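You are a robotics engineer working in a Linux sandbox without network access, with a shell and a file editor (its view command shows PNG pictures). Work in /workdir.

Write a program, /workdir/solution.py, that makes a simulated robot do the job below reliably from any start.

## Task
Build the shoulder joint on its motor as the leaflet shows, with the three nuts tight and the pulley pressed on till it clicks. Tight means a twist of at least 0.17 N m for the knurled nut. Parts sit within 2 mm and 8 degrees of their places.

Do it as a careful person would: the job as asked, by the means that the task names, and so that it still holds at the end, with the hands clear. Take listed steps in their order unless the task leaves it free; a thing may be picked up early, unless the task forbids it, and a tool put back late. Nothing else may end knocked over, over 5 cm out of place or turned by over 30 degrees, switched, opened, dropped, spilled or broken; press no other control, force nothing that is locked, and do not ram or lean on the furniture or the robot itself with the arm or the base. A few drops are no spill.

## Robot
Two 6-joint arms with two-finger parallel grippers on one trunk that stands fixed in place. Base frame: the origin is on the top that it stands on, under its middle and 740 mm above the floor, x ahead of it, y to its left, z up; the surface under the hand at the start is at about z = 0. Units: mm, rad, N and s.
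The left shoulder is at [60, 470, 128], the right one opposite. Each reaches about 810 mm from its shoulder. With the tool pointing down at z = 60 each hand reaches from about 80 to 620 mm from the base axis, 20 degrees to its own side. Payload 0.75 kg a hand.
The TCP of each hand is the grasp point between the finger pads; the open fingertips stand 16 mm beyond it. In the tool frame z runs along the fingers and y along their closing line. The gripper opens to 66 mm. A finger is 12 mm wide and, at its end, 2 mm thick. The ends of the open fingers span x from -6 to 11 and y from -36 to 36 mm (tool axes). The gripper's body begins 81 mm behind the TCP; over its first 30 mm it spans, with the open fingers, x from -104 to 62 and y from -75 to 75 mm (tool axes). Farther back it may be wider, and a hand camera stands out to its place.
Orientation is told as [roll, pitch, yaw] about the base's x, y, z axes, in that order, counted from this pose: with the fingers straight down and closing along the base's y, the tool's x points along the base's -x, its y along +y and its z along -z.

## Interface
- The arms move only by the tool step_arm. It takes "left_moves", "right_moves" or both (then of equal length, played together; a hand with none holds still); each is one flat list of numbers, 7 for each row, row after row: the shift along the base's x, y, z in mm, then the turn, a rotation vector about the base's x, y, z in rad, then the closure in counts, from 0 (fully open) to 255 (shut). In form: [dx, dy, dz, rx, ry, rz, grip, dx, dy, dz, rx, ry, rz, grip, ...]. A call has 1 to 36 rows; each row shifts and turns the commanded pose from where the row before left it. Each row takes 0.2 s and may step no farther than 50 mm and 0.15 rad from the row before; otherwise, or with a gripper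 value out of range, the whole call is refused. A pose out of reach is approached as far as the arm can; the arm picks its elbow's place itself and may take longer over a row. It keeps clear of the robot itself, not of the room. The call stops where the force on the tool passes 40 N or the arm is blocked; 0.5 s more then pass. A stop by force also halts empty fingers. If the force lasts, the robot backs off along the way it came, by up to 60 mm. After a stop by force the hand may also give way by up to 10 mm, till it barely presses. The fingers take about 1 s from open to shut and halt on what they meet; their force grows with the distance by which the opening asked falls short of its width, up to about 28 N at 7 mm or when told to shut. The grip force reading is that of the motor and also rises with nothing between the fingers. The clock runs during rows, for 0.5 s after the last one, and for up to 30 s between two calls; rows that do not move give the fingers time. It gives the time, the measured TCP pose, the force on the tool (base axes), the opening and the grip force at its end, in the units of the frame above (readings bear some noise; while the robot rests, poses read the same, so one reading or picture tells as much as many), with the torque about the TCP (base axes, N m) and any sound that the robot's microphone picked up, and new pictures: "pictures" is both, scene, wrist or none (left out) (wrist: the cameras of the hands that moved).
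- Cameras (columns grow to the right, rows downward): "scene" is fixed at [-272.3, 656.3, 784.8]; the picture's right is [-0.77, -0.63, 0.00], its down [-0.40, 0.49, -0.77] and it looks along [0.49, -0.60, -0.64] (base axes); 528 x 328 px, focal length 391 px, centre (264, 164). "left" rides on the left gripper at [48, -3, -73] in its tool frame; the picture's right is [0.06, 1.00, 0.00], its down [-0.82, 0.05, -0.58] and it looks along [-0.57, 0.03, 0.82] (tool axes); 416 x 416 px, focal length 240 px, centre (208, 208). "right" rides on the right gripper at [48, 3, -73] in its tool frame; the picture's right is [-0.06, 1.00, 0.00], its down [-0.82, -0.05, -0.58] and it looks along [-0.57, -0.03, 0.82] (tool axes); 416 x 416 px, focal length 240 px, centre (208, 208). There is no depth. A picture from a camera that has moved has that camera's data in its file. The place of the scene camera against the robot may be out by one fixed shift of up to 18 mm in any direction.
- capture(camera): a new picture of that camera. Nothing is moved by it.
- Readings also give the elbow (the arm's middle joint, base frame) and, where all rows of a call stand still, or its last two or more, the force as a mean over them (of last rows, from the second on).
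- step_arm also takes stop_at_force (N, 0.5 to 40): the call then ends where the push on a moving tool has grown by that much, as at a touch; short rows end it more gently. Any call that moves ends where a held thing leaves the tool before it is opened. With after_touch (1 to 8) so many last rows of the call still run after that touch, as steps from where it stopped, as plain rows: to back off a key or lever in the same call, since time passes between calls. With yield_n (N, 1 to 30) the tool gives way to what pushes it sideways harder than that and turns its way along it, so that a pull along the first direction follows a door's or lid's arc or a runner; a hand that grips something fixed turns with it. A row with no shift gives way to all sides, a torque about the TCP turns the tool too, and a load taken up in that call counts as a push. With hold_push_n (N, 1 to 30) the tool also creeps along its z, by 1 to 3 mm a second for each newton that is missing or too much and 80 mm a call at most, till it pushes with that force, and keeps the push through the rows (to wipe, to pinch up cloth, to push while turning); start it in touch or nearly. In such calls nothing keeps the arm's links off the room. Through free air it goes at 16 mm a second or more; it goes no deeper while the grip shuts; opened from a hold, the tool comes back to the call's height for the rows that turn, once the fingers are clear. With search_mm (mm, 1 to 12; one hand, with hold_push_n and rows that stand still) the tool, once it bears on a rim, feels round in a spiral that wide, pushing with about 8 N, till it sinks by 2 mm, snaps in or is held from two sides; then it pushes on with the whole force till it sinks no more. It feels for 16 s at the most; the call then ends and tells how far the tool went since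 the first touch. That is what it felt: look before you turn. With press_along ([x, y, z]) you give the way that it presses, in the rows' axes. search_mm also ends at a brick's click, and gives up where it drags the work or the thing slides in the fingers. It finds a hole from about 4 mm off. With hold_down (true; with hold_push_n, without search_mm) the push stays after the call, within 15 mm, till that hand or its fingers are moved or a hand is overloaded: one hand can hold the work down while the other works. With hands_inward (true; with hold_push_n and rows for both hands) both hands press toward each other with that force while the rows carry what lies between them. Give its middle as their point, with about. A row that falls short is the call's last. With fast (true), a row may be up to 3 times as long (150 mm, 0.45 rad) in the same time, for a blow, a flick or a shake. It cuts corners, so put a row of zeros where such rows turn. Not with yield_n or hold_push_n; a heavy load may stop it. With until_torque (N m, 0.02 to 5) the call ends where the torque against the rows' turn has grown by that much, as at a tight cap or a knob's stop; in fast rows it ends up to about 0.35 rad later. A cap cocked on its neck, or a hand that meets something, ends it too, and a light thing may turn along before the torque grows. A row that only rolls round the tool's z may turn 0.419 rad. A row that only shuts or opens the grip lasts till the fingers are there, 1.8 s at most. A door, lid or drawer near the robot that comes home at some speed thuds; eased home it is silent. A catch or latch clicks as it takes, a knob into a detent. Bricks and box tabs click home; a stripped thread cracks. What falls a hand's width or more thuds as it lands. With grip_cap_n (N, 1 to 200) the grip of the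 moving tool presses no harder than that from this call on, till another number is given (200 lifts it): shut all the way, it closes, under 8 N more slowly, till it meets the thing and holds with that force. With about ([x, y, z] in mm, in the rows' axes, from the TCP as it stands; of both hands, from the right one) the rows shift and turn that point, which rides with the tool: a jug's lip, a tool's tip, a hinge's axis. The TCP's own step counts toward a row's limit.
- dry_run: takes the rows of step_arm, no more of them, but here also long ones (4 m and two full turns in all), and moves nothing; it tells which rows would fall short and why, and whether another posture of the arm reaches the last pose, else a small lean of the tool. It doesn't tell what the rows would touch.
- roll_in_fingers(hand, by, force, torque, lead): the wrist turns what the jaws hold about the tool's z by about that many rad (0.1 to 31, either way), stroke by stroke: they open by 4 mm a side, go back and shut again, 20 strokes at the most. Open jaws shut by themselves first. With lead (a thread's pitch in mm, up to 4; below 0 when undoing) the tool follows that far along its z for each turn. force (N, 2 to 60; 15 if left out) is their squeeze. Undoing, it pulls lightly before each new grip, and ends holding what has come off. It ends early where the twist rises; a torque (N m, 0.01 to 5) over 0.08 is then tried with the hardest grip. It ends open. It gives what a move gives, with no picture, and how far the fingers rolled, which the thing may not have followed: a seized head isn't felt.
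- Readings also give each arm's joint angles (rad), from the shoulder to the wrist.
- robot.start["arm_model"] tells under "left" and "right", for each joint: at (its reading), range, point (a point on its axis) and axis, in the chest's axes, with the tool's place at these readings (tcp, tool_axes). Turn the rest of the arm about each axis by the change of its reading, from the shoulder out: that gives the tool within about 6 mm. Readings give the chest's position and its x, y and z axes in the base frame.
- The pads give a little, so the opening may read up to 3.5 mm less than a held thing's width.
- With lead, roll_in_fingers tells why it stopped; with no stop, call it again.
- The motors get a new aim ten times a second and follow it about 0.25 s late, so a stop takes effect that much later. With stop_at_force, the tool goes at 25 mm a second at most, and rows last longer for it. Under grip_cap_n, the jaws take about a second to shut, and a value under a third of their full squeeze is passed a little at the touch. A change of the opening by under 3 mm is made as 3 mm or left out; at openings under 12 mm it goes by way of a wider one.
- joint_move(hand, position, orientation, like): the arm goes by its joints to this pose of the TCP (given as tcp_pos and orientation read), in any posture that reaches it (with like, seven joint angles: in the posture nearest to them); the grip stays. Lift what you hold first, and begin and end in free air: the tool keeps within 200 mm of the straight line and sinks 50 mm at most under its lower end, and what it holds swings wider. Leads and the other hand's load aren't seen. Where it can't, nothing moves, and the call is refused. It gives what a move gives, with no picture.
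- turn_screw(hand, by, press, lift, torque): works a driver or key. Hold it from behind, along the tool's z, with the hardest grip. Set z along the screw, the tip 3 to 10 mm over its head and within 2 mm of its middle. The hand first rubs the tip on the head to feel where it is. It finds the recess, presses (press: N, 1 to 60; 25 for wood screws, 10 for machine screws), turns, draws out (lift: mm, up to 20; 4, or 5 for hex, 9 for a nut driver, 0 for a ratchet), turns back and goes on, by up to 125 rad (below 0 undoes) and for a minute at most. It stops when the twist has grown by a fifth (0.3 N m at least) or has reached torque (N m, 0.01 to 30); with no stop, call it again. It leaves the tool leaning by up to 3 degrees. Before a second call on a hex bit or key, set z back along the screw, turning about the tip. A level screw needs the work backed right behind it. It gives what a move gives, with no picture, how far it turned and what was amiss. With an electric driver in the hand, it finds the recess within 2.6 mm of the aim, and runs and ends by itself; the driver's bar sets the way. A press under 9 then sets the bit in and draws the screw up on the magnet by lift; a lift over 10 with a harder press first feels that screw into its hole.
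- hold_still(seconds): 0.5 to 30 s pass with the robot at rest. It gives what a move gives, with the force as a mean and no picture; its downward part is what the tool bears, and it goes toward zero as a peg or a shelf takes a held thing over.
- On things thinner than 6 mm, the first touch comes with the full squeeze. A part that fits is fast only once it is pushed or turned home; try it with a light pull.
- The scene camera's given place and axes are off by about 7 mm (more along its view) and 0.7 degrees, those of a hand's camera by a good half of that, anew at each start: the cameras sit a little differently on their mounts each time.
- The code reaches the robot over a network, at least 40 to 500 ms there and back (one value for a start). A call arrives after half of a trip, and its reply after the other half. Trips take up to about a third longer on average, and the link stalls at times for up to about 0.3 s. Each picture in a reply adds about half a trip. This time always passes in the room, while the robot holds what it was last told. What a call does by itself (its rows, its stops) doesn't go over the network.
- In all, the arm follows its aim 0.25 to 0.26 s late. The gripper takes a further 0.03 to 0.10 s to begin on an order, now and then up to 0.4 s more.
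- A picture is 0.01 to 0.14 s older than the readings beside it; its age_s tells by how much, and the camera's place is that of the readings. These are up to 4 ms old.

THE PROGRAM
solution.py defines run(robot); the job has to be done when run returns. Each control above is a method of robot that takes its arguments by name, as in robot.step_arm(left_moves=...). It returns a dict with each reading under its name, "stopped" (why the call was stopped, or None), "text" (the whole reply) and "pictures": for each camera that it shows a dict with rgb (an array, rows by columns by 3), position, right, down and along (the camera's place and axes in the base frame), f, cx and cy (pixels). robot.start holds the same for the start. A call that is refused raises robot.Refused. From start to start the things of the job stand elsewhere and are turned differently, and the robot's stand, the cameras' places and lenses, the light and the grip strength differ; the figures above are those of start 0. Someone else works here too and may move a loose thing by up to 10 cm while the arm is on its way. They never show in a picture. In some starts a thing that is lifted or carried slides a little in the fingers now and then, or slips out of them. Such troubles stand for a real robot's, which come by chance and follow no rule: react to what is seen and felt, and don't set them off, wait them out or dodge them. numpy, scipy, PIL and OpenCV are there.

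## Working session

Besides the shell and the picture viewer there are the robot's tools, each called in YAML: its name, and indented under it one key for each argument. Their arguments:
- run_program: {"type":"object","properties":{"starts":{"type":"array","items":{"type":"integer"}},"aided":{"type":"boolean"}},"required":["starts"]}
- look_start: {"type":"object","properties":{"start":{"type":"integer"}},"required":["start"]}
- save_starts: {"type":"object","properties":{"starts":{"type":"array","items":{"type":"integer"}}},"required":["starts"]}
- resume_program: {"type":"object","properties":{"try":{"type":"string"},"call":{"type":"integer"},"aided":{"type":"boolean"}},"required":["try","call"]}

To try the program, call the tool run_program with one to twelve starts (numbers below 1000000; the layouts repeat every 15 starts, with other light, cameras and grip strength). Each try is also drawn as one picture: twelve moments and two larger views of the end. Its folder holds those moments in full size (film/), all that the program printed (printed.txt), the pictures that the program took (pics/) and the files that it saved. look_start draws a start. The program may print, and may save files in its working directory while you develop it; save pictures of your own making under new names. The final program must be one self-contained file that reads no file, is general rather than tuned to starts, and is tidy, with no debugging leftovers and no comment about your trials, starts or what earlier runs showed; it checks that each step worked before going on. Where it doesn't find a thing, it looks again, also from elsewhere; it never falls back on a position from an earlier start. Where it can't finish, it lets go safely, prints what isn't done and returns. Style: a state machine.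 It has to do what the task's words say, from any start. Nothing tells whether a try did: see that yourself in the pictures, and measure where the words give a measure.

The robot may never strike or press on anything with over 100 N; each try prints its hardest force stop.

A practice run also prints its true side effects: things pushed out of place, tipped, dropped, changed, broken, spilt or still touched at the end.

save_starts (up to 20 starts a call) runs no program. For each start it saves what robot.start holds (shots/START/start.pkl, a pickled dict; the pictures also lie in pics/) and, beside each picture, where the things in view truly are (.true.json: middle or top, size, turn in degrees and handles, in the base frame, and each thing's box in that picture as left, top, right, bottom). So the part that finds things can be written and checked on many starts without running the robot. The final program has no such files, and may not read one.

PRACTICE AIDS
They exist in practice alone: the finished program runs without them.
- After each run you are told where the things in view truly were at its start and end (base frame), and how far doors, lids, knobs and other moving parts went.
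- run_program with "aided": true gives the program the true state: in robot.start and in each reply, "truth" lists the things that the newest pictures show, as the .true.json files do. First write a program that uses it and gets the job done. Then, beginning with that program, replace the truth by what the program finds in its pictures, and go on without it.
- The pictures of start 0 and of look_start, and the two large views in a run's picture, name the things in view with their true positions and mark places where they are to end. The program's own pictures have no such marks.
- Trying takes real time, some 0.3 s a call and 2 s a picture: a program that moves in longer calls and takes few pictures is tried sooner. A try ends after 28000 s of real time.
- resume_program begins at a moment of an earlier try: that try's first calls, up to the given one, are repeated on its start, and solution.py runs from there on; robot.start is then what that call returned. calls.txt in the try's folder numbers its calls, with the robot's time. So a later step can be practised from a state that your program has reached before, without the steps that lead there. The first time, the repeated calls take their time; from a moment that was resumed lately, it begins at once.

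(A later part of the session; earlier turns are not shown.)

```bash
cd /workdir/dev; cat src/80_job.py
```

```text
# ---------------------------------------------------------------- the job, as a state machine

SURVEYS = (((270, 90, 0), (70, 170, 0), (50, 290, -1.1), (130, 290, 0), (290, 250, 0), (260, 380, 0)),
           ((180, 110, 0), (75, 180, -.3), (40, 270, -1.4), (100, 260, 0), (180, 330, 0), (340, 350, 0), (370, 200, 0), (330, 50, 0)))
LEANS = (0, .07, .14, .21, .3, -.07, -.14)
HOVER = 45.
CRUISE = 135.
NUT_GAP = 38.   # the fingers' opening round a nut on its stud
THREAD = 38.3   # rad that a nut turns from the stud's end to its seat, at 1 mm a turn
SNUG, TIGHT, FIRM = .09, .17, .21   # N m beyond what it takes to turn a free nut
SETBACKS = 8    # so many are borne for each part


class Job:
    """Each state is a method that does one thing, checks it and returns the next state."""

    def __init__(self, robot):
        self.robot = robot
        self.arms = {hand: Arm(robot, hand) for hand in ('left', 'right')}
        self.arm = None
        self.todo, self.done = list(STEPS), []
        self.part = self.grip = self.seat = self.held = self.target = self.relay = self.remedy = None
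        self.fallen = set()
        self.afresh()

    def afresh(self):
        self.setbacks, self.searches, self.letdowns, self.tried = 0, 0, [], []
        self.on_motor = self.captive = self.fastened = False
        self.strokes, self.bouts, self.turn_left = 0, 0, THREAD

    def advance(self, state):
        try:
            return state()
        except (Trouble, self.robot.Refused) as trouble:
            print(f'{state.__name__}: {trouble}')
            debug('TROUBLE', why=str(trouble))
            self.setbacks, self.remedy = self.setbacks + 1, getattr(trouble, 'remedy', None)
            if state in (self.give_up, self.finish):
                return self.report
            return self.recover if self.setbacks <= SETBACKS else self.give_up

    # ---- what is known

    @property
    def step(self):
        return self.todo[0]

    @property
    def kind(self):
        return self.step.kind

    def assembly(self):
        shape = motor_shape()
        for step in self.done:
            shape.add(step.kind.shape, step.seat)
        return shape

    def obstacles(self):
        shape = Shape().solid(68, 0, PLATE, *self.arm.motor[:2, 3]).add(self.assembly(), self.arm.motor, edges=False)
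        for item in self.arm.stock:
            if item is not self.part:
                shape.add(item.kind.shape, item.pose, edges=False)
        return shape

    def lowest(self, seat):
        """The lowest pose that the part gets to on its way to this seat while it is held."""
        return raised(self.arm.motor @ seat, self.step.goals[-1][2] - seat[2, 3] - 1)

    def tool_at(self, point, lean=0.):
        """The tool pose that has the held part at a point of the motor, turned as on its seat."""
        tilt = rot(polar(lean, self.step.low_side + PI / 2))
        return self.target @ frame(point, tilt @ self.seat[:3, :3]) @ inv(self.held)

    def where(self):
        """The held part's origin in the motor's frame."""
        return (inv(self.target) @ self.arm.pose @ self.held)[:3, 3]

    def holding(self):
        return self.held is not None and -6 < self.arm.gap - self.kind.width < 2.5

    def is_home(self, error):
        if self.kind in (NUT, PULLEY):
            return self.fastened and error[2] < 2.5
        return error[2] < 1.8 and abs(error[5]) < .12

    # ---- looking

    def look_at_motor(self, picture):
        """Where the motor is in this picture; None if it is not near its place."""
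        shape, motor = self.assembly(), self.arm.motor
        fit = picture.fit(shape, motor, (2, 2, .7, .004, .004, .02))
        for turn in (0, -.07, .07, -.14, .14):
            if fit.score < .56:
                other = picture.fit(shape, picture.slide(shape, motor @ upright((0, 0, 0), turn), 40), (10, 10, .7, .004, .004, .1))
                fit = other if other.score > fit.score + .05 else fit
        debug('motor', score=fit.score, cnt=fit.count, d=diff(inv(motor) @ fit.pose))
        if fit.score > CLEAR and (gap_xy(fit.pose, motor) > 2.5 or abs(wrap(yaw_of(fit.pose) - yaw_of(motor))) > .02):
            self.follow_motor(fit.pose)
        return fit.pose if fit.score > FAINT else None

    def follow_motor(self, pose):
        change = upright((*pose[:2, 3], PLATE), yaw_of(pose)) @ inv(self.arm.motor)
        debug('MOTOR MOVED')
        for arm in self.arms.values():
            arm.motor = None if arm.motor is None else change @ arm.motor

    def look_at_held(self, picture):
        """Finds how the part sits in the fingers, in which it may have slid or swung."""
        kind, tool = self.kind, self.arm.pose
        if not self.holding():
            raise Trouble(f'the {kind.name} is not in the fingers')
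        turn = .03 if kind.period and kind is not HUB else .001
        fit = picture.fit(kind.shape, tool @ self.held, (1, 1, .8, .03, .03, turn))
        fit = best_turn(picture, kind, fit, (1, 1, .8, .03, .03, turn))
        if fit.score < .6:
            pads = frame((PAD_MIDDLE, 0, 13))
            for swing in (0, -.12, .12, -.25, .25):
                T = picture.slide(kind.shape, tool @ pads @ bump([0, 0, 0, 0, swing, 0]) @ inv(pads) @ self.held, 16)
                other = picture.fit(kind.shape, T, (3, 3, 3, .06, .06, 3 * turn))
                fit = other if other.score > fit.score + .06 else fit
        debug('held', score=fit.score, cnt=fit.count, d=diff(inv(self.held) @ inv(tool) @ fit.pose), gap=self.arm.gap)
        if fit.score > FAINT:
            self.held = inv(tool) @ fit.pose
        picture.in_front = [(kind.shape, tool @ self.held)]

    def look_at_both(self):
        picture = self.arm.picture()
        self.look_at_held(picture)
        self.target = self.look_at_motor(picture)
        if self.target is None:
            raise Trouble('the motor is not where it was', self.relocate)

    def lose_sight(self):
        self.letdowns.append(self.part.at)
        self.arm.stock = []
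        if len(self.letdowns) > 1:
            self.fallen.add(self.kind)
        raise Trouble(f'the {self.kind.name} is not as it was seen')

    def look_at_part(self, picture):
        """Finds where the chosen part now stands, if it is still there."""
        kind, part = self.kind, self.part
        prior = kind.resting(part.at, part.level, yaw_of(part.pose), part.posture)
        fit = picture.fit(kind.shape, picture.slide(kind.shape, part.pose, 20), leeway(kind, prior, .05), prior)
        fit = best_turn(picture, kind, fit, leeway(kind, prior, .05))
        debug('refit', score=fit.score, cnt=fit.count, d=diff(inv(part.pose) @ fit.pose), z=fit.pose[2, 3], paint=painted_right(picture, kind, fit.pose))
        if fit.score < FAINT or not painted_right(picture, kind, fit.pose):
            self.lose_sight()
        part.pose = fit.pose

    def look_at_seat(self, picture):
        """Finds the part on its seat or on the way there: its fit, and how far it is off the seat."""
        step, kind = self.step, self.kind
        picture.in_front = [(kind.shape, self.arm.motor @ step.seat)]
        motor = self.look_at_motor(picture)
        if motor is None:
            return None, None
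        seat = motor @ step.seat
        picture.in_front = [(self.assembly(), motor)]
        fit = picture.fit(kind.shape, seat, (.4, .4, 1.5, .01, .01, .02))
        for rise in np.arange(2.5, step.entry[2] - step.seat[2, 3] + 2, 2.5):
            other = picture.fit(kind.shape, raised(seat, rise), (.6, .6, 1.5, .04, .04, .03))
            fit = other if other.score > fit.score + .05 else fit
        fit = best_turn(picture, kind, fit, (.4, .4, 1.5, .01, .01, .03))
        debug('check', score=fit.score, cnt=fit.count, d=diff(inv(seat) @ fit.pose), paint=painted_right(picture, kind, fit.pose))
        return fit, diff(inv(seat) @ fit.pose)

    # ---- moving

    def travel(self, goal, look=True):
        hang = 0 if self.held is None else max(0, self.kind.bite)
        self.arm.move(*route(self.arm, goal, CRUISE + hang), look=look)

    def rest_pose(self, arm):
        side = np.sign(arm.shoulder[1])
        return hanging((250, side * 300, 220), -side * .73)

    def shift(self, path):
        """Leads the held part through these small offsets (x, y, z, turn) from where it is."""
        steps = self.arm.fine_steps(self.held[:3, 3]) @ frame(R=self.target[:3, :3])
        self.arm.nudge([steps @ offset for offset in path])

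    def sink(self, goal, stirring):
        """Lowers the held part to a point, pressing lightly; where it sticks, it is stirred and twisted to and fro."""
        step, rounds = self.step, 0
        for _ in range(30):
            miss = goal - self.where()
            if miss[2] > -.7 or rounds == step.rounds or not self.holding():
                break
            turn = rotvec(self.tool_at(goal)[:3, :3] @ self.arm.pose[:3, :3].T)[2] * bool(self.kind.period)
            if stirring:
                path, vigour = [], min(1 + .4 * rounds, 2.4)
                for k in range(16):
                    x, y, _ = miss + polar(step.stir * vigour * min(1, (k + 1) / 2, (15 - k) / 6), step.low_side + (-1) ** rounds * k * PI / 5)
                    twist = step.twist * min(vigour, 1.5) * np.sin((k + 1) * PI / 4) * (-1) ** (rounds // 2)
                    path.append((x, y, -(2, 3, 1.5)[rounds % 3] * min(1, (k + 1) / 2), turn + twist))
                self.shift(path)
            else:
                self.shift([(miss[0], miss[1], max(miss[2] - .5, -5) * k, turn) for k in (.3, .7, 1)])
            sunk = (goal - self.where() - miss)[2]
            debug('rock' if stirring else 'sink', off=self.where() - goal, z=self.where()[2], Fz=self.arm.reply[self.arm.hand + '_ft_force'][2])
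            rounds += stirring
            stirring = sunk < 1.2 or (stirring and step.lean > 0)
        return self.where()[2] < goal[2] + .7

    def let_go(self):
        arm = self.arm
        arm.relax()
        arm.grip(max(arm.gap, self.kind.width + 5), more=True)
        self.held = None
        arm.move(raised(arm.pose, 15), raised(arm.pose, HOVER), free=False, more=True)
        arm.grip(66.5, look=True)

    # ---- states: finding and fetching a part

    def start(self):
        for arm in self.arms.values():
            arm.bend()
            arm.jump(self.rest_pose(arm))
        return self.next_part

    def next_part(self):
        """Each kind of part has its hand; the other one helps out if that has searched in vain twice."""
        if not self.todo:
            return self.finish
        arm = next(arm for hand, arm in self.arms.items() if (hand == self.kind.hand) != (self.searches == 2))
        if self.arm not in (None, arm):
            self.travel(self.rest_pose(self.arm), look=False)
        self.arm, self.part = arm, None
        if arm.motor is None:
            calibrate(arm)
        return self.choose if any(item.kind is self.kind for item in arm.stock) else self.survey

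    def survey(self):
        """Looks over the arm's side of the table; after a vain search, from nearer and more places."""
        arm, again, least = self.arm, min(self.searches, 1), max(.45, .57 - .08 * self.searches)
        arm.stock = []
        side = np.sign(arm.shoulder[1])
        for x, y, roll in SURVEYS[again]:
            at = np.array([x, y * side, 0.])
            self.travel(arm.viewpoint(at, 310 - 40 * again, side * (roll + .5 * (self.searches > 2)), .12, -110))
            picture = arm.picture()
            take_stock(arm, [item for kind in KINDS for item in spot(picture, kind, at, 210, least, kind.rest, STANDING)])
            if self.kind in self.fallen:
                take_stock(arm, spot_fallen(picture, self.kind, at, 210, least, [BOARD / 2]))
        debug('stock', items=[(s.kind.name, *map(int, s.at[:2]), round(s.score, 2), round(s.posture, 1)) for s in arm.stock])
        if not any(item.kind is self.kind for item in arm.stock):
            self.searches += 1
            self.fallen.add(self.kind)
            raise Trouble(f'no {self.kind.name} was found')
        return self.choose

    def choose(self):
        def promise(item):
            return item.score - .3 * (item.posture != STANDING) - .3 * sum(norm((item.at - at)[:2]) < 10 for at in self.letdowns)
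        self.part = max((item for item in self.arm.stock if item.kind is self.kind), key=promise)
        return self.find_pins if self.kind is HUB else self.examine if self.kind in self.fallen else self.plan_grip

    def examine(self):
        """Looks from near by at a part that may have fallen, to see how it lies and on what."""
        arm, kind, obstacles = self.arm, self.kind, self.obstacles()
        views = [arm.viewpoint(self.part.at, 140, roll, pitch, -55) for roll in np.arange(-4, 5) / 2 for pitch in (0, .2)]
        self.travel(min(views, key=lambda T: awkwardness(arm, T, 66, obstacles)))
        seen = spot_fallen(arm.picture(), kind, self.part.at, 15, FAINT, sorted({0, BOARD, kind.rest}))
        debug('examine', seen=[(*map(int, s.at), round(s.score, 2), s.level, round(s.posture, 1)) for s in seen])
        if not seen:
            self.lose_sight()
        part = max(seen, key=lambda item: item.score)
        arm.stock, self.part = [part if item is self.part else item for item in arm.stock], part
        return self.plan_grip

    def find_pins(self):
        """Looks under the hub's flange from the side to see how its pins stand."""
        arm, part = self.arm, self.part
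        obstacles, votes = self.obstacles(), []
        views = [hanging(part.pose[:3, 3] + polar(-62, turn, 62), turn) for turn in np.arange(24) * PI / 12]
        views = [T for T in views if awkwardness(arm, T, 66, obstacles) < 100]
        for view in sorted(views, key=lambda T: awkwardness(arm, T, 66, obstacles))[:9:2]:
            if arm.reaches(*route(arm, view, CRUISE)):
                self.travel(view)
                picture = arm.picture()
                fit = fit_resting(picture, HUB, picture.slide(HUB.shape, part.pose, 12)[:3, 3], part.level)
                if fit.score < FAINT:
                    self.lose_sight()
                votes.append(pin_turn(picture, fit.pose))
                debug('pins', score=fit.score, turn=np.degrees(votes[-1][0]), margin=votes[-1][1])
                agreed = sum(margin * np.exp(5j * turn) for turn, margin in votes)
                if abs(agreed) > .12:
                    part.pose = upright(fit.pose[:3, 3], np.angle(agreed) / 5)
                    return self.plan_grip
        raise Trouble("the hub's pins cannot be seen where it stands", self.plan_relay)

    def pick_grip(self, options):
        """Settles on a grip within reach, unlike those tried before, and gives the place that goes with it."""
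        def cost(option):
            tool = option[1] @ inv(option[2])
            return option[0] + 30 * sum(norm(diff(inv(tool) @ other) / [30, 30, 30, .25, .25, .25]) < 1 for other in self.tried)
        for _ in range(min(10, len(options))):
< truncated lines 301-317 >
...eat, self.relay = upright(self.step.seat[:3, 3], yaw_of(inv(arm.motor) @ place)), None
        return self.approach

    def plan_relay(self):
        """Finds a bare spot on which the part is stood, so that it can be taken from there in a better grip."""
        def drawback(at):
            crowding = 3 * max(0, 100 - obstacles.distance(at[None])) + .5 * max(0, 260 - norm((at - arm.shoulder)[:2]))
            return crowding + awkwardness(arm, hanging(at + (0, 0, 20), arm.heading(at)), 66, obstacles)
        arm, part, obstacles = self.arm, self.part, self.obstacles()
        near = np.array([190, .5 * arm.shoulder[1], 0])
        self.travel(arm.viewpoint(near, 330, 0, .12, -110))
        at = bare_spot(arm.picture(), near, drawback)
        if self.holding():
            places = [frame(at) @ turn @ frame(-self.kind.middle) for turn in twins(ROLLER, np.eye(4))]
            self.relay = min(places, key=lambda T: awkwardness(arm, T @ inv(self.held), 66, obstacles))
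            return self.set_down
        if part.posture == STANDING:
            self.relay = self.pick_grip(upright_grips(arm, part, upright(at), LEANS + (.38, -.3, .45, -.45), obstacles))
        else:
            self.relay = self.pick_grip(righting_grips(arm, part, at, obstacles))
        debug('relay', at=at, ok=self.relay is not None)
        if self.relay is None:
            self.letdowns.append(part.at)
            self.searches += 1
            raise Trouble(f'the {self.kind.name} cannot be reached')
        return self.approach

    def approach(self):
        self.arm.counts = 0
        self.travel(raised(self.part.pose @ inv(self.grip), HOVER))
        self.look_at_part(self.arm.picture())
        return self.take

    def take(self):
        arm, kind, part = self.arm, self.kind, self.part
        arm.grip(kind.width + 9, more=True)
        arm.move(part.pose @ inv(self.grip), look=True)
        self.look_at_part(arm.picture())
        arm.settle(part.pose @ inv(self.grip), np.array([PAD_MIDDLE, 0, 12]), .7, .02)
        held = inv(arm.pose) @ part.pose
        arm.grip(0, more=True)
        debug('take', off=app(held, kind.middle) - app(self.grip, kind.middle))
        self.held = frame((0, (app(self.grip, kind.centre) - app(held, kind.centre))[1], 0)) @ held
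        arm.stock = [item for item in arm.stock if item is not part]
        arm.move(raised(arm.pose, 12), raised(arm.pose, HOVER), look=True, free=False)
        self.look_at_held(arm.picture())
        return self.carry

    def set_down(self):
        arm, self.on_motor = self.arm, False
        self.travel(raised(self.relay @ inv(self.held), 25))
        self.look_at_held(arm.picture())
        arm.move(raised(self.relay @ inv(self.held), 5))
        arm.move(raised(self.relay @ inv(self.held), -1), free=False)
        pose = arm.pose @ self.held
        self.let_go()
        self.relay = None
        arm.stock.append(Sighting(self.kind, Fit(self.kind.resting(app(pose, self.kind.centre), 0, yaw_of(pose), STANDING), 2.), 0))
        return self.choose

    # ---- states: putting it on the motor

    def carry(self):
        if self.relay is not None:
            return self.set_down
        top = max(solid[4] for solid in self.assembly().solids)
        self.target, self.on_motor = self.arm.motor, True
        self.travel(self.tool_at((*self.step.entry[:2], top + 8), self.step.lean))
        self.look_at_both()
        return self.align

    def align(self):
        arm, step = self.arm, self.step
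        arm.move(self.tool_at(step.entry + (0, 0, 3.5), step.lean), look=True)
        self.look_at_both()
        planned, room = (self.obstacles().distance(app(self.lowest(self.seat) @ inv(held), tool_points(arm.gap))) for held in (self.grip, self.held))
        debug('room', planned=planned, room=room)
        if room < min(0, planned) - 1.2:
            raise Trouble(f'the {self.kind.name} has slid in the fingers', self.plan_relay)
        arm.settle(self.tool_at(step.entry + (0, 0, 2.5), step.lean), self.held[:3, 3], .55, .01 if self.kind.period else 1.)
        debug('hover', off=self.where() - step.entry)
        return self.insert

    def insert(self):
        arm, step = self.arm, self.step
        for k, goal in enumerate(step.goals):
            for _ in range(5 if k else 0):
                before = self.where()[2]
                if before < goal[2] + 6.7:
                    break
                arm.move(self.tool_at((*goal[:2], max(before - 8, goal[2] + 3.7)), .7 * step.lean), free=False)
                debug('down', off=self.where() - goal, z=self.where()[2], Fz=arm.reply[arm.hand + '_ft_force'][2])
                if before - self.where()[2] < 1.5:
                    break
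            if not self.sink(goal, step.lean > 0 and k > 0):
                if goal is step.goals[-1] and self.where()[2] < goal[2] + (4 if k else 2):
                    break
                raise Trouble(f'the {self.kind.name} does not go on')
        if step.goals[-1][2] < step.seat[2, 3] + 1.5:
            self.shift([(0, 0, -2, 0), (0, 0, -5, 0)])
            debug('seated', off=self.where() - step.seat[:3, 3], Fz=arm.reply[arm.hand + '_ft_force'][2])
        return {NUT: self.catch_thread, PULLEY: self.press}.get(self.kind, self.release)

    def release(self):
        self.let_go()
        return self.check

    def check(self):
        fit, error = self.look_at_seat(self.arm.picture())
        return self.tick_off if fit and fit.score > CLEAR and self.is_home(error) else self.inspect

    def inspect(self):
        """Looks at the seat from other sides; a part that hangs above it is taken again."""
        arm, kind, fits = self.arm, self.kind, []
        for roll in (0, .9, -.9):
            self.travel(arm.viewpoint(app(arm.motor @ self.step.seat, (0, 0, kind.level)), 155, roll, 0, -45))
            fit, error = self.look_at_seat(arm.picture())
            fits.append(fit)
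            if fit and fit.score > CLEAR:
                if self.is_home(error):
                    return self.tick_off
                self.part = Sighting(kind, fit, fit.pose[2, 3])
                raise Trouble(f'the {kind.name} is not home', {NUT: self.reach_nut, PULLEY: self.press_top}.get(kind, self.plan_grip))
        if not any(fits):
            raise Trouble('the motor is not where it was', self.relocate)
        if self.fastened:
            return self.tick_off
        if self.captive and kind is NUT:
            return self.reach_nut
        self.on_motor = self.captive = False
        raise Trouble(f'the {kind.name} is not on the motor', self.survey)

    def tick_off(self):
        self.done.append(self.todo.pop(0))
        self.afresh()
        return self.next_part

    # ---- states: fastening

    def room_to_turn(self):
        return max(0, self.arm.roll - sweep(self.arm, NUT_GAP)[0])

    def wind(self, turn, press=0.):
        """Turns the held nut clockwise by a little, round its own axis."""
        self.shift([(0, 0, -press, -turn * k) for k in (.4, .8, 1)])
        self.turn_left -= turn

    def catch_thread(self):
        """Gives the nut its first turn, then pulls lightly to feel that the thread holds it."""
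        self.turn_left, self.captive = THREAD, True
        for _ in range(3):
            self.wind(min(.4, self.room_to_turn()), 1.)
            debug('wind', off=self.where() - self.step.seat[:3, 3], twist=self.arm.twist, Fz=self.arm.reply['left_ft_force'][2])
        before = self.where()[2]
        self.shift([(0, 0, 2, 0), (0, 0, 4.5, 0)])
        debug('pull', rose=self.where()[2] - before, Fz=self.arm.reply['left_ft_force'][2])
        if self.where()[2] - before > 2.2 or not self.holding():
            self.captive = False
            raise Trouble('the thread has not taken the nut')
        return self.regrip

    def reach_nut(self):
        """Brings the open fingers back round a nut that is on its stud."""
        arm, self.captive, self.fastened = self.arm, True, False
        nut = app(arm.motor @ self.step.seat, (0, 0, max(0, self.turn_left) / (2 * PI)))
        tool = upright(nut, arm.heading(nut)) @ inv(in_hand(0, (0, 0, NUT.bite)))
        self.travel(raised(tool, HOVER))
        arm.grip(NUT_GAP, more=True)
        arm.move(tool)
        return self.regrip

    def regrip(self):
        """Opens, turns the hand back and looks whether the nut has come as far as its turns should have taken it.

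        It is then taken near the wrist's axis to be spun, or in the middle of the pads to be tightened."""
        arm = self.arm
        self.strokes += 1
        if self.strokes > 30:
            raise Trouble('the nut does not run down its thread', self.give_up)
        arm.relax()
        arm.grip(NUT_GAP, more=True)
        self.held = None
        arm.roll_by(sweep(arm, NUT_GAP)[1] - arm.roll, look=True)
        fit, error = self.look_at_seat(arm.picture())
        if fit is None:
            raise Trouble('the motor is not where it was', self.relocate)
        if fit.score > CLEAR:
            self.turn_left = np.clip(self.turn_left, 2 * PI * (error[2] - 1.4), 2 * PI * (error[2] + 1.4))
        nut = upright(app(fit.pose, (0, 0, max(0, self.turn_left) / (2 * PI) - error[2])), yaw_of(arm.pose))
        along = .3 if self.turn_left > 4 else PAD_MIDDLE
        tool = nut @ inv(frame((along, 0, 16 + NUT.bite), DOWN))
        if tilt_of(arm.pose) > .035 or norm(arm.miss(tool)) > 5:
            arm.move(tool)
        arm.settle(tool, np.array([along, 0, 10]), .8)
        held = inv(arm.pose) @ nut
        arm.relax()
        arm.grip(0, more=True)
        self.held, self.target = frame((0, -held[1, 3], 0)) @ held, arm.motor
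        debug('regrip', left=self.turn_left, held=held[:3, 3], tilt=np.degrees(tilt_of(arm.pose)))
        return self.tighten if along == PAD_MIDDLE else self.run_down

    def run_down(self):
        """Spins the nut clockwise as far as the hand has room to, but not quite to its seat."""
        arm, turn = self.arm, min(self.room_to_turn(), self.turn_left - 2.5)
        self.turn_left -= turn
        arm.roll_by(-turn)
        debug('spin', turn=turn, left=self.turn_left, twist=arm.twist, gap=arm.gap, off=self.where() - self.step.seat[:3, 3])
        if not self.holding():
            raise Trouble('the fingers missed the nut')
        if arm.gap < NUT.width - 3:
            self.turn_left = 0      # the pads have ridden over the knurls, so it bears already
        arm.drags.append(arm.twist)
        return self.regrip

    def tighten(self):
        """Turns the nut on, in small steps once it bears, until it resists firmly.

        A seated nut makes the pads ride over its knurls, so the twist swells and ebbs; its peak is what counts."""
        arm, felt = self.arm, []
        for _ in range(30):
            turn = .08 if felt else .3
            if self.room_to_turn() < (.01 if felt else turn):
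                break
            self.wind(turn)
            if not self.holding():
                raise Trouble('the fingers missed the nut')
            twist = arm.twist - np.median(arm.drags or [0])
            debug('turn', twist=twist, raw=arm.twist, left=self.turn_left, gap=arm.gap, off=self.where() - self.step.seat[:3, 3], roll=arm.roll)
            if felt or twist > SNUG:
                felt.append(twist)
            if max(felt[:-3], default=0) > FIRM or len(felt) == 12:
                break
        if len(felt) > 3:
            self.fastened = max(felt) > max(TIGHT, FIRM - .02 * self.bouts)
            self.bouts += 1
        return self.release if self.fastened else self.regrip

    def push_home(self, point, hardest):
        """Presses down, harder each time, until a click is heard."""
        arm, self.captive = self.arm, True
        for force in np.arange(3, hardest, 3):
            arm.push(force, point)
            debug('push', force=force, F=arm.reply['right_ft_force'], z=app(inv(arm.motor) @ arm.pose, point), clicks=arm.clicks, tilt=np.degrees(tilt_of(arm.pose)))
            if arm.clicks:
                self.fastened = True
                break

    def press(self):
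        self.arm.clicks = 0
        self.push_home(self.held[:3, 3], 19)
        return self.release

    def press_top(self):
        """Presses on the pulley with the tips of the shut fingers."""
        arm, tip = self.arm, np.array([PAD_MIDDLE, 0, 16])
        top = app(self.part.pose, (0, 0, PULLEY.level + 3))
        tool = hanging(top, arm.heading(top)) @ frame(-tip)
        self.travel(raised(tool, 25), look=False)
        arm.grip(0)
        arm.move(tool)
        arm.settle(tool, tip, 1)
        self.push_home(tip, 25)
        arm.move(raised(arm.pose, 15), raised(arm.pose, HOVER), free=False)
        arm.counts = 0
        return self.check

    # ---- states: setbacks and the end

    def recover(self):
        """Backs off into free air."""
        arm = self.arm
        if arm is None:
            return self.start
        if self.held is not None and (self.captive or not self.holding()):
            if not self.captive:
                self.fallen.add(self.kind)
            self.let_go()
        elif arm.pose[2, 3] < CRUISE:
            arm.move(raised(arm.pose, 12), raised(arm.pose, min(HOVER, CRUISE + 15 - arm.pose[2, 3])), free=False)
        if arm.astray:
            arm.jump(raised(arm.pose, 10))
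        return self.remedy or self.resume

    def resume(self):
        if self.holding():
            return self.plan_relay if self.setbacks % 3 == 0 and self.relay is None else self.carry
        self.held, self.arm.counts = None, 0
        return self.inspect if self.on_motor else self.next_part

    def relocate(self):
        """Finds the motor again after it has been moved."""
        arm, old = self.arm, self.arm.motor
        for roll in (0, .8, -.8):
            self.travel(arm.viewpoint(old[:3, 3], 270, roll, 0, -90))
            fit = find_motor(arm.picture(), self.assembly(), old[:3, 3])
            debug('relocate', score=fit.score)
            if fit.score > CLEAR:
                self.follow_motor(fit.pose)
                return self.resume
        raise Trouble('the motor was not found', self.relocate)

    def give_up(self):
        """Sets down what the fingers hold, where it came from, and moves clear."""
        arm = self.arm or self.arms['left']
        if self.holding() and not self.captive:
            home = self.part.pose @ inv(self.held)
            self.travel(raised(home, HOVER))
            arm.move(raised(home, 1), free=False)
        if self.held is not None:
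            self.let_go()
        self.arm = arm
        return self.finish

    def finish(self):
        self.travel(self.rest_pose(self.arm), look=False)
        return self.report

    def report(self):
        print('Not done: ' + ', '.join(step.kind.name for step in self.todo) if self.todo else 'The joint is built.')


def run(robot):
    job = Job(robot)
    state = job.start
    while state:
        state = job.advance(state)
```

```bash
cd /workdir/dev; sed -n 296,322p src/80_job.py; cat src/70_plan.py; cat devhooks.py
```

```text
        """Settles on a grip within reach, unlike those tried before, and gives the place that goes with it."""
        def cost(option):
            tool = option[1] @ inv(option[2])
            return option[0] + 30 * sum(norm(diff(inv(tool) @ other) / [30, 30, 30, .25, .25, .25]) < 1 for other in self.tried)
        for _ in range(min(10, len(options))):
            price, pose, held, place = min(options, key=cost)
            tool = pose @ inv(held)
            self.tried.append(tool)
            if self.arm.reaches(*route(self.arm, raised(tool, HOVER), CRUISE), tool):
                self.grip, self.part.pose = held, pose
                debug('choose', kind=self.kind.name, cost=price, at=self.part.at, roll=wrap(yaw_of(tool) - self.arm.heading(tool[:3, 3])), lean=tilt_of(tool))
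                return place

    def plan_grip(self):
        """Picks the grip that suits both the part's place and its seat."""
        arm, kind, place = self.arm, self.kind, None
        if self.part.posture == STANDING:
            leans = (0,) if kind is NUT or kind.grips else LEANS
            place = self.pick_grip(upright_grips(arm, self.part, self.lowest(self.step.seat), leans, self.obstacles()))
        if place is None:
            raise Trouble(f'the {kind.name} cannot go to its seat from where it is', self.plan_relay)
        self.seat, self.relay = upright(self.step.seat[:3, 3], yaw_of(inv(arm.motor) @ place)), None
        return self.approach

    def plan_relay(self):
        """Finds a bare spot on which the part is stood, so that it can be taken from there in a better grip."""
        def drawback(at):


# ---------------------------------------------------------------- choosing grips and ways

PAD_MIDDLE = 3.9


def in_hand(heading, point, lean=0.):
    """A part's pose in the tool frame, with the fingertips at a point of it and the tool so turned and leaning."""
    return inv(hanging(point, heading, lean) @ frame((-PAD_MIDDLE, 0, -16)))


def twins(kind, pose, step=PI / 18):
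    """All the poses in which a part is the same as in this one."""
    return [pose @ upright((0, 0, 0), turn) for turn in np.arange(0, 2 * PI - .01, kind.period or step)]


def awkwardness(arm, T, gap, obstacles):
    """How much speaks against a pose of the tool; 100 or more rules it out."""
    roll = abs(wrap(yaw_of(T) - arm.heading(T[:3, 3])))
    if roll > 2.6 or arm.spare(raised(T, 15)) < 0:
        return np.inf
    outside = tool_points(gap)
    points = app(T, outside)
    room = min(obstacles.distance(points), 5 + (points[:, 2] - .12 * (16 - outside[:, 2])).min())
    pole = pole_shape().distance(points)
    leaflet = (points[:, 0] - .55 * points[:, 2]).max() - 300
    wrist = app(T, arm.wrist)
    cost = 4 * roll ** 2 + 4 * max(0, 5 - room) ** 2 + .1 * max(0, 30 - pole) ** 2 + .01 * max(0, leaflet) ** 2
    cost += .02 * max(0, 25 - arm.spare(raised(T, 45))) ** 2
    if norm((wrist - arm.shoulder)[:2]) < 230 or tilt_of(T) > .35:
        try:
            q = arm.joints(raised(T, 8))
        except Trouble:
            return np.inf
        as_read = arm.chain(q)[0]
        base = norm((app(as_read, tool_points(66)) - arm.shoulder)[:, :2], axis=1).min()
        cost += 100 * (arm.elbow[1] < WALL or q[4] > WRIST_LIMIT) + 4 * roll ** 2 + .5 * max(0, 90 - base) ** 2
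    return cost


def rate_grips(arm, kind, takes, holds, puts, obstacles):
    """Ways to bring a part from one of some poses to one of others: (cost, first pose, pose in hand, last pose)."""
    for held in holds:
        there, put = min(((awkwardness(arm, T @ inv(held), kind.width + 4, obstacles), T) for T in puts), key=lambda pair: pair[0])
        for take in takes if there < 220 else []:
            here = awkwardness(arm, take @ inv(held), kind.width + 9, obstacles)
            if here < 100:
                yield here + there + 200 * max(tilt_of(T @ inv(held)) for T in (take, put)), take, held, put


def upright_grips(arm, part, place, leans, obstacles):
    """Ways to move a standing part to a place; the tool leans only if it has to."""
    kind, options = part.kind, []
    bite = kind.bite if part.level >= kind.rest else max(kind.bite, .5)
    grips = kind.grips or [(turn, *kind.middle[:2]) for turn in np.arange(0, kind.period or .1, PI / 18)]
    for lean in leans:
        if all(option[0] > 14 for option in options):
            holds = [in_hand(turn, (x, y, bite + 5.5 * abs(lean)), lean) for turn, x, y in grips]
            options += rate_grips(arm, kind, twins(kind, part.pose), holds, twins(kind, place), obstacles)
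    return options


def righting_grips(arm, part, at, obstacles):
    """Ways to tip a fallen part a quarter turn towards standing: the tool leans one way to take it, the other to put it."""
    kind, body = part.kind, part.pose @ frame(part.kind.centre)
    over, turns = frame(R=rot([PI, 0, 0])), [upright((0, 0, 0), k * PI / 6) for k in range(12)]
    if part.posture == FLIPPED:
        takes, tip, height = [body @ over @ turn for turn in turns], PI / 2, kind.width / 2
    else:
        takes, tip = [body] + [body @ over] * (kind in (ROLLER, SLEEVE)), .2
        height = kind.centre[2] + .08 * kind.width
    puts = [frame(at + (0, 0, height)) @ turn @ frame(R=rot([0, tip, 0])) for turn in turns]
    holds = [in_hand(turn, (2, 0, -.5), -lean * np.cos(turn)) for turn in (0, PI) for lean in (.7, .8, .9, 1.)]
    return [(cost, part.pose, held @ inv(take) @ part.pose, put @ inv(take) @ part.pose)
            for cost, take, held, put in rate_grips(arm, kind, takes, holds, puts, obstacles)]


def sweep(arm, gap):
    """The least and the greatest roll that the hand can take where it is, clear of the pole."""
    def clear(roll):
        placed = app(hanging(at, arm.heading(at) + roll), points)
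        return pole.distance(placed[fingers]) > 6 and pole.distance(placed[~fingers]) > 15
    pole, points, at = pole_shape(), tool_points(gap), arm.pose[:3, 3]
    fingers = points[:, 2] > -40
    spans = [list(rolls) for free, rolls in groupby(np.arange(-24, 25) / 10, clear) if free]
    span = max((span for span in spans if span[0] - .4 < arm.roll < span[-1] + .4), key=len, default=[arm.roll])
    return span[0], max(span[-1], span[0] + 1.3)


def route(arm, goal, height):
    """Poses that lead to the goal at no less than this height, well clear of the pole."""
    start = arm.pose
    if gap_xy(start, goal) < 25 and abs(wrap(yaw_of(start) - yaw_of(goal))) < .3:
        return [goal]
    poses = [raised(T, max(0, height - T[2, 3])) for T in (start, goal)]
    pole, points = pole_shape(), tool_points(66)[::2]
    ends = min(pole.distance(app(T, points)) for T in poses)
    if min(pole.distance(app(T, points)) for T in arm.between(*poses, False)) < min(25, ends - 3):
        at = np.array([200, .3 * arm.shoulder[1], max(T[2, 3] for T in poses)])
        poses.insert(1, hanging(at, arm.heading(at)))
    return poses + [goal]


# ---- development only
import pickle as _pickle, time as _time, base64 as _b64, zlib as _zlib, traceback as _tb
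LOG = []; NOTES = []; LINES = []; BASE = [0]; STATES = {}
class Overtime(BaseException): pass
T0 = _time.time(); MAX_REAL = 6500; MAX_CALLS = 1300
class Proxy:
    def __init__(s, r): s._r = r; s.start = r.start; s.Refused = r.Refused
    def __getattr__(s, name):
        f = getattr(s._r, name)
        def g(**k):
            if _time.time() - T0 > MAX_REAL or len(LOG) > MAX_CALLS: raise Overtime()
            rep = f(**k)
            LOG.append(dict(n=BASE[0] + len(LOG) + 1, name=name, args=k, reply={a: b for a, b in rep.items() if a != 'pictures'}, pics=list(rep.get('pictures') or [])))
            extra = [l for l in rep['text'].split('\n') if not l.startswith(('left_', 'right_', 't:', 'chest', 'left joints allow', 'right joints allow', 'every row', 'hardest press', 'stops so far'))and l.strip()]
            if extra: LINES.append('    %d %s says: %s' % (LOG[-1]['n'], name, ' | '.join(extra)[:400]))
            return rep
        return g
def note(tag, **k): NOTES.append(dict(tag=tag, n=BASE[0] + len(LOG), **k))
def _f(v):
    if isinstance(v, (float, np.floating)): return '%.2f' % v
    if isinstance(v, np.ndarray) and v.shape == (6,): v = v * [1, 1, 1, 57.3, 57.3, 57.3]
    if isinstance(v, np.ndarray): return '[' + ' '.join('%.2f' % x for x in v.ravel()) + ']'
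    return str(v)
def debug(tag, **k):
    note(tag, **k); LINES.append('  %d %s ' % (BASE[0] + len(LOG), tag) + ' '.join('%s=%s' % (a, _f(b)) for a, b in k.items()))
def dump():
    open('trace.txt', 'w').write('\n'.join(LINES) + '\n'); _pickle.dump(dict(log=LOG, notes=NOTES, states=STATES), open('log.pkl', 'wb'))
_picture = Arm.picture
def _lpicture(s, *a, **k):
    p = _picture(s, *a, **k)
    note('pic', hand=s.hand, q=s.q, gap=s.gap, pose=p.pose, zero=s.zero, mount=s.mount, f=p.f); return p
Arm.picture = _lpicture
np.set_printoptions(precision=2, suppress=True, linewidth=200)
def _plain(v):
    if isinstance(v, Kind): return ('K', KINDS.index(v))
    if isinstance(v, Step): return ('S', STEPS.index(v))
    if isinstance(v, Sighting): return ('G', {a: _plain(b) for a, b in vars(v).items()})
    if isinstance(v, list): return ('L', [_plain(x) for x in v])
    if isinstance(v, set): return ('T', [_plain(x) for x in v])
    return ('V', v)
def _rich(v):
    t, x = v
    if t == 'G': o = Sighting.__new__(Sighting); o.__dict__.update({a: _rich(b) for a, b in x.items()}); return o
    if t == 'T': return {_rich(y) for y in x}
    return KINDS[x] if t == 'K' else STEPS[x] if t == 'S' else [_rich(y) for y in x] if t == 'L' else x
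def snapshot(job, state):
    d = dict(state=state, hand=job.arm and job.arm.hand, job={a: _plain(b) for a, b in vars(job).items() if a not in ('robot', 'arms', 'arm') and not callable(b)},
             arms={h: {a: _plain(b) for a, b in vars(m).items() if a not in ('robot', 'reply')} for h, m in job.arms.items()})
    STATES[BASE[0] + len(LOG), state] = _pickle.dumps(d)
def restore(robot, blob, n):
    d = _pickle.loads(_zlib.decompress(_b64.b64decode(blob))); BASE[0] = n
    class R0: pass
    init = Arm.__init__; Arm.__init__ = lambda s, r, h: None
    job = Job(robot); Arm.__init__ = init
    job.__dict__.update({a: _rich(b) for a, b in d['job'].items()})
    for h, m in d['arms'].items():
        a = job.arms[h]; a.__dict__.update({k: _rich(b) for k, b in m.items()}); a.robot = robot; a.reply = {'pictures': {}}
        if job.part is not None: a.stock = [job.part if s.kind is job.part.kind and np.allclose(s.pose, job.part.pose) else s for s in a.stock]
    job.arm = job.arms.get(d['hand'])
    return job, getattr(job, d['state'])
RESUME = None; STOP = 99; SKIP = 0
def run(robot):
    global T0
    robot = Proxy(robot); T0 = t0 = _time.time()
    if RESUME: job, state = restore(robot, *RESUME)
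    else: job = Job(robot); state = job.start; job.todo = job.todo[SKIP:]
    try:
        while state and len(job.done) < STOP:
            LINES.append('%d %s %s t=%s' % (BASE[0] + len(LOG), state.__name__.upper(), job.todo[0].kind.name if job.todo else '', next((l['reply']['t'] for l in LOG[::-1] if 't' in l['reply']), 0)))
            snapshot(job, state.__name__)
            if _time.time() - T0 > MAX_REAL or len(LINES) > 6000: raise Overtime()
            state = job.advance(state) if hasattr(job, 'advance') else state()
    except (Exception, Overtime) as e:
        LINES.append(_tb.format_exc()); print('EXC', repr(e))
    finally:
        print('done', len(job.done), 'real', int(_time.time() - t0)); dump()
```

```bash
cd /workdir/dev; cat src/40_arm.py; cat sm.py st.py tr.sh
```

```text
# ---------------------------------------------------------------- an arm

JOINTS = [0, 1, 3, 4, 5, 6]
FINE = [1, 3, 4, 5]
TRIM = np.array([[8, 15, 15, 6, 6, 6], [3, 6, 5, 2, 2, 3]]) / 1000
STIFFNESS = np.array([220, 220, 220, 15, 15, 10])     # N m for each rad that a joint lags behind its aim
REACH, WRIST_LIMIT = 603., 2.05
WALL = -505.    # the right elbow has to stay on this side of the wall


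class Arm:
    """Moves one tool to true poses: corrects the joints' zero errors and leads their friction."""

    def __init__(self, robot, hand):
        self.robot, self.hand = robot, hand
        start = robot.start
        model, chest = start['arm_model'][hand], np.round(start['chest position'])
        self.q0 = np.array(model['at'])[JOINTS]
        self.pivots = np.array(model['point'])[JOINTS] + chest
        self.axes = np.array([a / norm(a) for a in np.array(model['axis'])[JOINTS]])
        self.tool0 = frame(model['tcp'] + chest, Rotation.from_matrix(np.transpose(model['tool_axes'])).as_matrix())
        self.shoulder = self.pivots[1]
        self.wrist = app(inv(self.tool0), self.pivots[4])
        self.zero = np.zeros(6)
        self.trim = np.zeros((2, 6))
        self.counts = self.clicks = 0
        self.queue = []
        self.take(start)
        shot = start['pictures'][hand]
        axes = Rotation.from_matrix(np.transpose([shot['right'], shot['down'], shot['along']])).as_matrix()
        self.mount = self.given_mount = inv(self.reading) @ frame(shot['position'], axes)
        self.aim, self.astray = self.reading, True
        self.motor, self.stock, self.drags = None, [], []

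    def chain(self, q):
        """The tool's pose at these joint angles, and its Jacobian."""
        T, pivots, axes = np.eye(4), [], []
        for pivot, axis, angle in zip(self.pivots, self.axes, q - self.q0):
            pivots.append(app(T, pivot))
            axes.append(T[:3, :3] @ axis)
            R = rot(axis * angle)
            T = T @ frame(pivot - R @ pivot, R)
        T, self.elbow = T @ self.tool0, pivots[2]
        return T, np.vstack([np.cross(axes, T[:3, 3] - pivots).T, np.transpose(axes)])

    def solve(self, T, q):
        for _ in range(40):
            now, jacobian = self.chain(q)
            step = np.linalg.solve(jacobian, np.r_[T[:3, 3] - now[:3, 3], rotvec(T[:3, :3] @ now[:3, :3].T)])
            q = q + step * min(1, .25 / (abs(step).max() + 1e-12))
            if abs(step).max() < 1e-4:
                return q
        raise Trouble('a pose is out of reach')

    def take(self, reply):
        def value(name):
            return np.array(reply[f'{self.hand}_{name}'], float)
        self.reply = reply
        self.reading = frame(value('tcp_pos'), Rotation.from_euler('xyz', value('orientation')).as_matrix() @ DOWN)
        self.q = value('joint angles')[JOINTS]
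        if self.q[2] > .3:
            self.q = self.solve(self.reading, self.q)
        self.gap = float(value('finger_gap'))
        self.twist = float(value('ft_torque')[2])
        self.clicks += bool(re.search('heard.*(click|snap)', reply.get('text', '')))

    @property
    def pose(self):
        return self.chain(self.q + self.zero)[0]

    @property
    def roll(self):
        return wrap(yaw_of(self.pose) - self.heading(self.pose[:3, 3]))

    def spare(self, T):
        """How much farther than to pose T the arm could stretch."""
        return REACH - norm(app(T, self.wrist) - self.shoulder)

    def heading(self, at):
        return bearing(np.asarray(at)[:2] - self.shoulder[:2])

    def joints(self, T, q=None):
        """The joint readings at which the tool truly has pose T."""
        if q is None:
            heading = self.heading(T[:3, 3])
            q = np.array([heading * self.axes[0, 2], 0, 1.6, 0, 1.5, wrap(heading - yaw_of(T)) * self.axes[0, 2]])
        return self.solve(T, q + self.zero) - self.zero

    def passable(self, T, q):
        """Joint readings for pose T, leaning the tool where it is too far or the elbow would meet the wall."""
        axis = polar(.01 if self.spare(T) > 100 else -.01, self.heading(T[:3, 3]) + PI / 2)
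        for k in range(60):
            leaning = frame(T[:3, 3], rot(k * axis) @ T[:3, :3])
            if self.spare(leaning) > 0:
                q = self.joints(leaning, q)
                if self.elbow[1] > WALL:
                    return q
        raise Trouble('a pose is out of reach')

    def lead(self, q, way):
        """The aim that takes each joint to q going the given way (1 or -1), or that leaves it there (0)."""
        reach = norm((app(self.chain(q)[0], self.wrist) - self.shoulder)[:2])
        sag = np.array([0, 6.7 - .057 * reach, -10, 0, 0, 0]) / 1000 + self.trim[0]
        friction = np.array([4.5, .7 + .026 * reach, 8.5, 2.7, 3, 4]) / 1000 + self.trim[1]
        return self.chain(q + sag + way * friction)[0]

    def learn(self, goal, way):
        """Corrects the sag and friction by how far the joints fell short in free air."""
        short = .15 * abs(way) * np.clip(goal - self.q, -.006, .006)
        self.trim = np.clip(self.trim + [short, .4 * short * way], -TRIM, TRIM)

    def between(self, A, B, ease):
        """Poses from A to B, swinging round the shoulder and slowing down towards the end."""
        def split(T):
            v, heading = T[:3, 3] - self.shoulder, self.heading(T[:3, 3])
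            lean = rotvec(rot([0, 0, -yaw_of(T)]) @ T[:3, :3] @ DOWN)
            return np.r_[heading, norm(v[:2]), v[2], wrap(yaw_of(T) - heading), lean]
        a, b = split(A), split(B)
        d = b - a
        length = max(norm([d[0] * max(a[1], b[1]), d[1], d[2]]), 280 * norm(np.r_[d[0] + d[3], d[4:]]), 280 * abs(d[3]), 1e-6)
        marks, step = [0.], 1.5 if ease else 20.
        while marks[-1] + 1.3 * step < length:
            marks.append(marks[-1] + step)
            step = min(2.2 * step, 30., max(8., .7 * (length - marks[-1])))
        for mark in marks[::-1]:
            c = b - d * mark / length
            yield frame(self.shoulder + polar(c[1], c[0], c[2]), rot([0, 0, c[0] + c[3]]) @ rot(c[4:]) @ DOWN)

    def play(self, rows, look=False, more=False):
        """Runs rows of six numbers and keeps track of the commanded pose; with more, they wait for the next rows."""
        for row in rows:
            self.aim = frame(self.aim[:3, 3] + row[:3], rot(row[3:]) @ self.aim[:3, :3])
            self.queue.append([*map(float, row), self.counts])
        rows, self.queue = ([], self.queue) if more else (self.queue, [])
        while rows:
            batch, rows = rows[:36], rows[36:]
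            options = {'pictures': 'wrist'} if look and not rows else {}
            self.take(self.robot.step_arm(**{self.hand + '_moves': sum(batch, [])}, **options))
            if self.reply['stopped'] or 'out of reach' in self.reply['text']:
                self.aim, self.astray = self.reading, True
                raise Trouble(f"the {self.hand} arm stopped short ({self.reply['stopped'] or 'out of reach'})")

    def send(self, aims, **options):
        """Commands these poses in turn; shifts are whole tenths of a millimetre, as the robot takes them."""
        rows, at, R = [], self.aim[:3, 3], self.aim[:3, :3]
        for aim in aims:
            turn, R = rotvec(aim[:3, :3] @ R.T), aim[:3, :3]
            n = int(max(norm(aim[:3, 3] - at) / 49, norm(turn) / .145)) + 1
            for left in range(n, 0, -1):
                shift = np.round((aim[:3, 3] - at) / left, 1)
                rows.append(np.r_[shift, turn / n])
                at = at + shift
        self.play(rows, **options)

    def jump(self, T):
        """Goes by the joints to a pose in free air; after that the commanded pose is known again."""
        at, angles = T[:3, 3].round(1), Rotation.from_matrix(T[:3, :3] @ DOWN).as_euler('xyz').round(3)
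        like = np.insert(self.joints(T), 2, 0.).tolist()
        self.take(self.robot.joint_move(hand=self.hand, position=at.tolist(), orientation=angles.tolist(), like=like))
        self.aim, self.queue = frame(at, Rotation.from_euler('xyz', angles).as_matrix() @ DOWN), []
        if norm(self.reading[:3, 3] - at) > 25:
            self.aim = self.reading
            raise Trouble(f'the {self.hand} arm did not get to its place')
        self.astray = False

    def bend(self):
        """Draws the tool in if the elbow is nearly straight; going down first makes the elbow bend the right way."""
        if self.q[2] < .8:
            heading = self.heading(self.reading[:3, 3])
            self.play([np.r_[polar(-inward, heading, up), 0, 0, 0] for inward, up in [(0, -8)] * 5 + [(20, 8)] * 5])

    def plan(self, poses):
        """The aims for a way through these poses, the joints at its end and the way each last moved."""
        q, last, aims, way = self.q, self.pose, [], np.zeros(6)
        for k, pose in enumerate(poses):
            for T in self.between(last, pose, k == len(poses) - 1):
                new = self.passable(T, q)
                moving = abs(new - q) > 4e-4
                way, q = np.where(moving, np.sign(new - q), way), np.where(moving, new, q)
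                aims.append(self.lead(q, way))
            last = pose
        return aims, q, way

    def reaches(self, *poses):
        try:
            aims = self.plan(poses)[0]
        except Trouble:
            return False
        rows, last = [], self.aim
        for aim in aims[::-(len(aims) // 12 + 1)][::-1]:
            rows += [*(aim[:3, 3] - last[:3, 3]), *rotvec(aim[:3, :3] @ last[:3, :3].T), self.counts]
            last = aim
        return 'short' not in self.robot.dry_run(**{self.hand + '_moves': [float(v) for v in rows]})['text']

    def move(self, *poses, look=False, free=True, **options):
        """Goes through the poses; in free air it learns the friction from where it ends."""
        aims, q, way = self.plan(poses)
        self.send(aims + aims[-1:], look=look, **options)
        if free:
            self.learn(q, way)

    def nudge(self, offsets, **options):
        """Moves single joints by these offsets from where they are, while friction holds the others.

        The shoulder's lift is led one way throughout, so that a press lasts while the wrist moves to and fro."""
        aims, last, way = [], np.zeros(6), np.zeros(6)
        for offset in offsets:
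            way = np.where(offset == last, way, np.sign(offset - last))
            way[1] = np.sign(offset[1])
            aims.append(self.lead(self.q + offset, way))
            last = offset
        self.send(aims + aims[-1:], **options)

    def relax(self):
        """Begins the next move by no longer pressing on whatever the tool touches."""
        self.nudge([np.zeros(6)], more=True)

    def roll_by(self, angle, **options):
        """Turns the last joint alone, counter-clockwise from above."""
        n = int(abs(angle) / .4) + 1
        self.play([np.r_[0, 0, 0, -self.aim[:3, 2] * angle / n]] * n + [np.zeros(6)], **options)

    def push(self, force, point, **options):
        """Presses a point of the tool straight down with about this force."""
        now, jacobian = self.chain(self.q + self.zero)
        lever = jacobian[2] + np.cross(jacobian[3:].T, now[:3, :3] @ point)[:, 2]
        offset = -force * lever / 1000 / STIFFNESS * (abs(lever) > 2)
        self.nudge([offset * share for share in (.25, .5, .7, .85, 1, 1)], **options)

    def miss(self, pose, point=(0, 0, 16)):
        return app(pose, point) - app(self.pose, point)

    def fine_steps(self, point):
        """Joint steps that shift a point of the tool by 1 mm along x, y and z and turn it about z.

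        They use only the shoulder's lift and the wrist, which have the least friction."""
        now, jacobian = self.chain(self.q + self.zero)
        shift = jacobian[:3] + np.cross(jacobian[3:].T, now[:3, :3] @ point).T
        steps = np.zeros((6, 4))
        steps[FINE] = np.linalg.inv(np.vstack([shift, jacobian[5]])[:, FINE])
        return steps

    def settle(self, pose, point, within, turn=1.):
        """Brings a point of the tool to its place, and the tool's turn with it."""
        for patience in np.linspace(1, 1.7, 8):
            miss = np.r_[self.miss(pose, point), rotvec(pose[:3, :3] @ self.pose[:3, :3].T)[2]]
            if max(norm(miss[:2]) / within, abs(miss[2]) / .9, abs(miss[3]) / turn) < patience:
                break
            step = self.fine_steps(point) @ (miss * [1, 1, abs(miss[2]) > .7, abs(miss[3]) > .6 * turn])
            step *= abs(step) > [1, 4e-4, 1, 2e-3 * within, 2e-3 * within, .5 * turn]
            goal = self.q + step
            self.nudge([step])
            self.learn(goal, np.sign(step))

    def grip(self, gap, **options):
        self.counts = float(np.clip((66.5 - gap) / .26, 0, 255))
        self.send([self.aim] * 2, **options)

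    def picture(self, masked=True):
        if self.hand not in self.reply.get('pictures', {}):
            self.send([self.aim], look=True)
        tool = self.pose
        picture = Picture(self.reply['pictures'][self.hand], tool @ self.mount)
        for side in (-1, 1) * masked:
            picture.hide(app(tool, np.vstack([finger_corners(self.gap, side, h) for h in (0, 74)])))
        return picture

    def viewpoint(self, at, distance, roll=0., pitch=0., row=-35.):
        """The tool pose whose camera has this point so far away, so many pixels below its middle."""
        T = hanging((0, 0, 0), self.heading(at) + roll, pitch)
        ray = np.array([0, row / 240, 1])
        return frame(at - app(T @ self.mount, ray / norm(ray) * distance)) @ T
"""sm.py RUN : time per part and troubles"""
import sys,glob,re,collections
for d in sorted(glob.glob(f'/workdir/runs/{sys.argv[1]}*')):
    L=open(d+'/trace.txt').read().split('\n');print('==',d.split('/')[-1]);out=[];t0=0;n0=0
    for l in L:
        m=re.match(r'(\d+) TICK_OFF (.*) t=([\d.]+)',l)
        if m: out.append('%s %d/%d'%(m[2].replace('orange ','o').replace('blue ','b')[:5],float(m[3])-t0,int(m[1])-n0));t0=float(m[3]);n0=int(m[1])
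    print(' | '.join(out))
    for l in L:
        if ('TROUBLE' in l or 'says' in l or ' INSPECT' in l) and 'dry_run says' not in l: print('  ',l.strip()[:130])
"""st.py RUN : calls and robot time per state and kind"""
import sys,glob,re,collections
C=collections.defaultdict(lambda:[0,0.,0])
for d in sorted(glob.glob(f'/workdir/runs/{sys.argv[1]}*')):
    last=None
    for l in open(d+'/trace.txt'):
        m=re.match(r'(\d+) ([A-Z_]+) (.*) t=([\d.]+)',l)
        if m:
            n,t=int(m[1]),float(m[4])
            if last: 
                c=C[last[0]];c[0]+=n-last[1];c[1]+=t-last[2];c[2]+=1
            last=((m[2], m[3] if m[2] in ('INSERT',) else ''),n,t)
for k,c in sorted(C.items(),key=lambda kv:-kv[1][1]): print(k,'n',c[2],'calls/each %.1f'%(c[0]/c[2]),'t/each %.1f'%(c[1]/c[2]),'tot',int(c[1]))
#!/bin/bash
# tr.sh RUN FROM TO
awk -v a=$2 -v b=$3 '$1+0>=a && $1+0<=b' ../runs/$1/trace.txt | grep -v "back twist\|RUN_DOWN\|CHOOSE\|NEXT_PART\|PLAN_GRIP" | sed -e 's/ paint=True//' -e 's/cnt=[0-9]* //' -e 's/-0\.00/0/g' | cut -c1-${4:-130} | awk '/ motor score/{if(m)print m0; m0=$0; m=$0; sub(/.*motor /,"",m); next} / check /{print $0 " | " m; m=""; next} {if(m)print m0; m=""; print}'
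```

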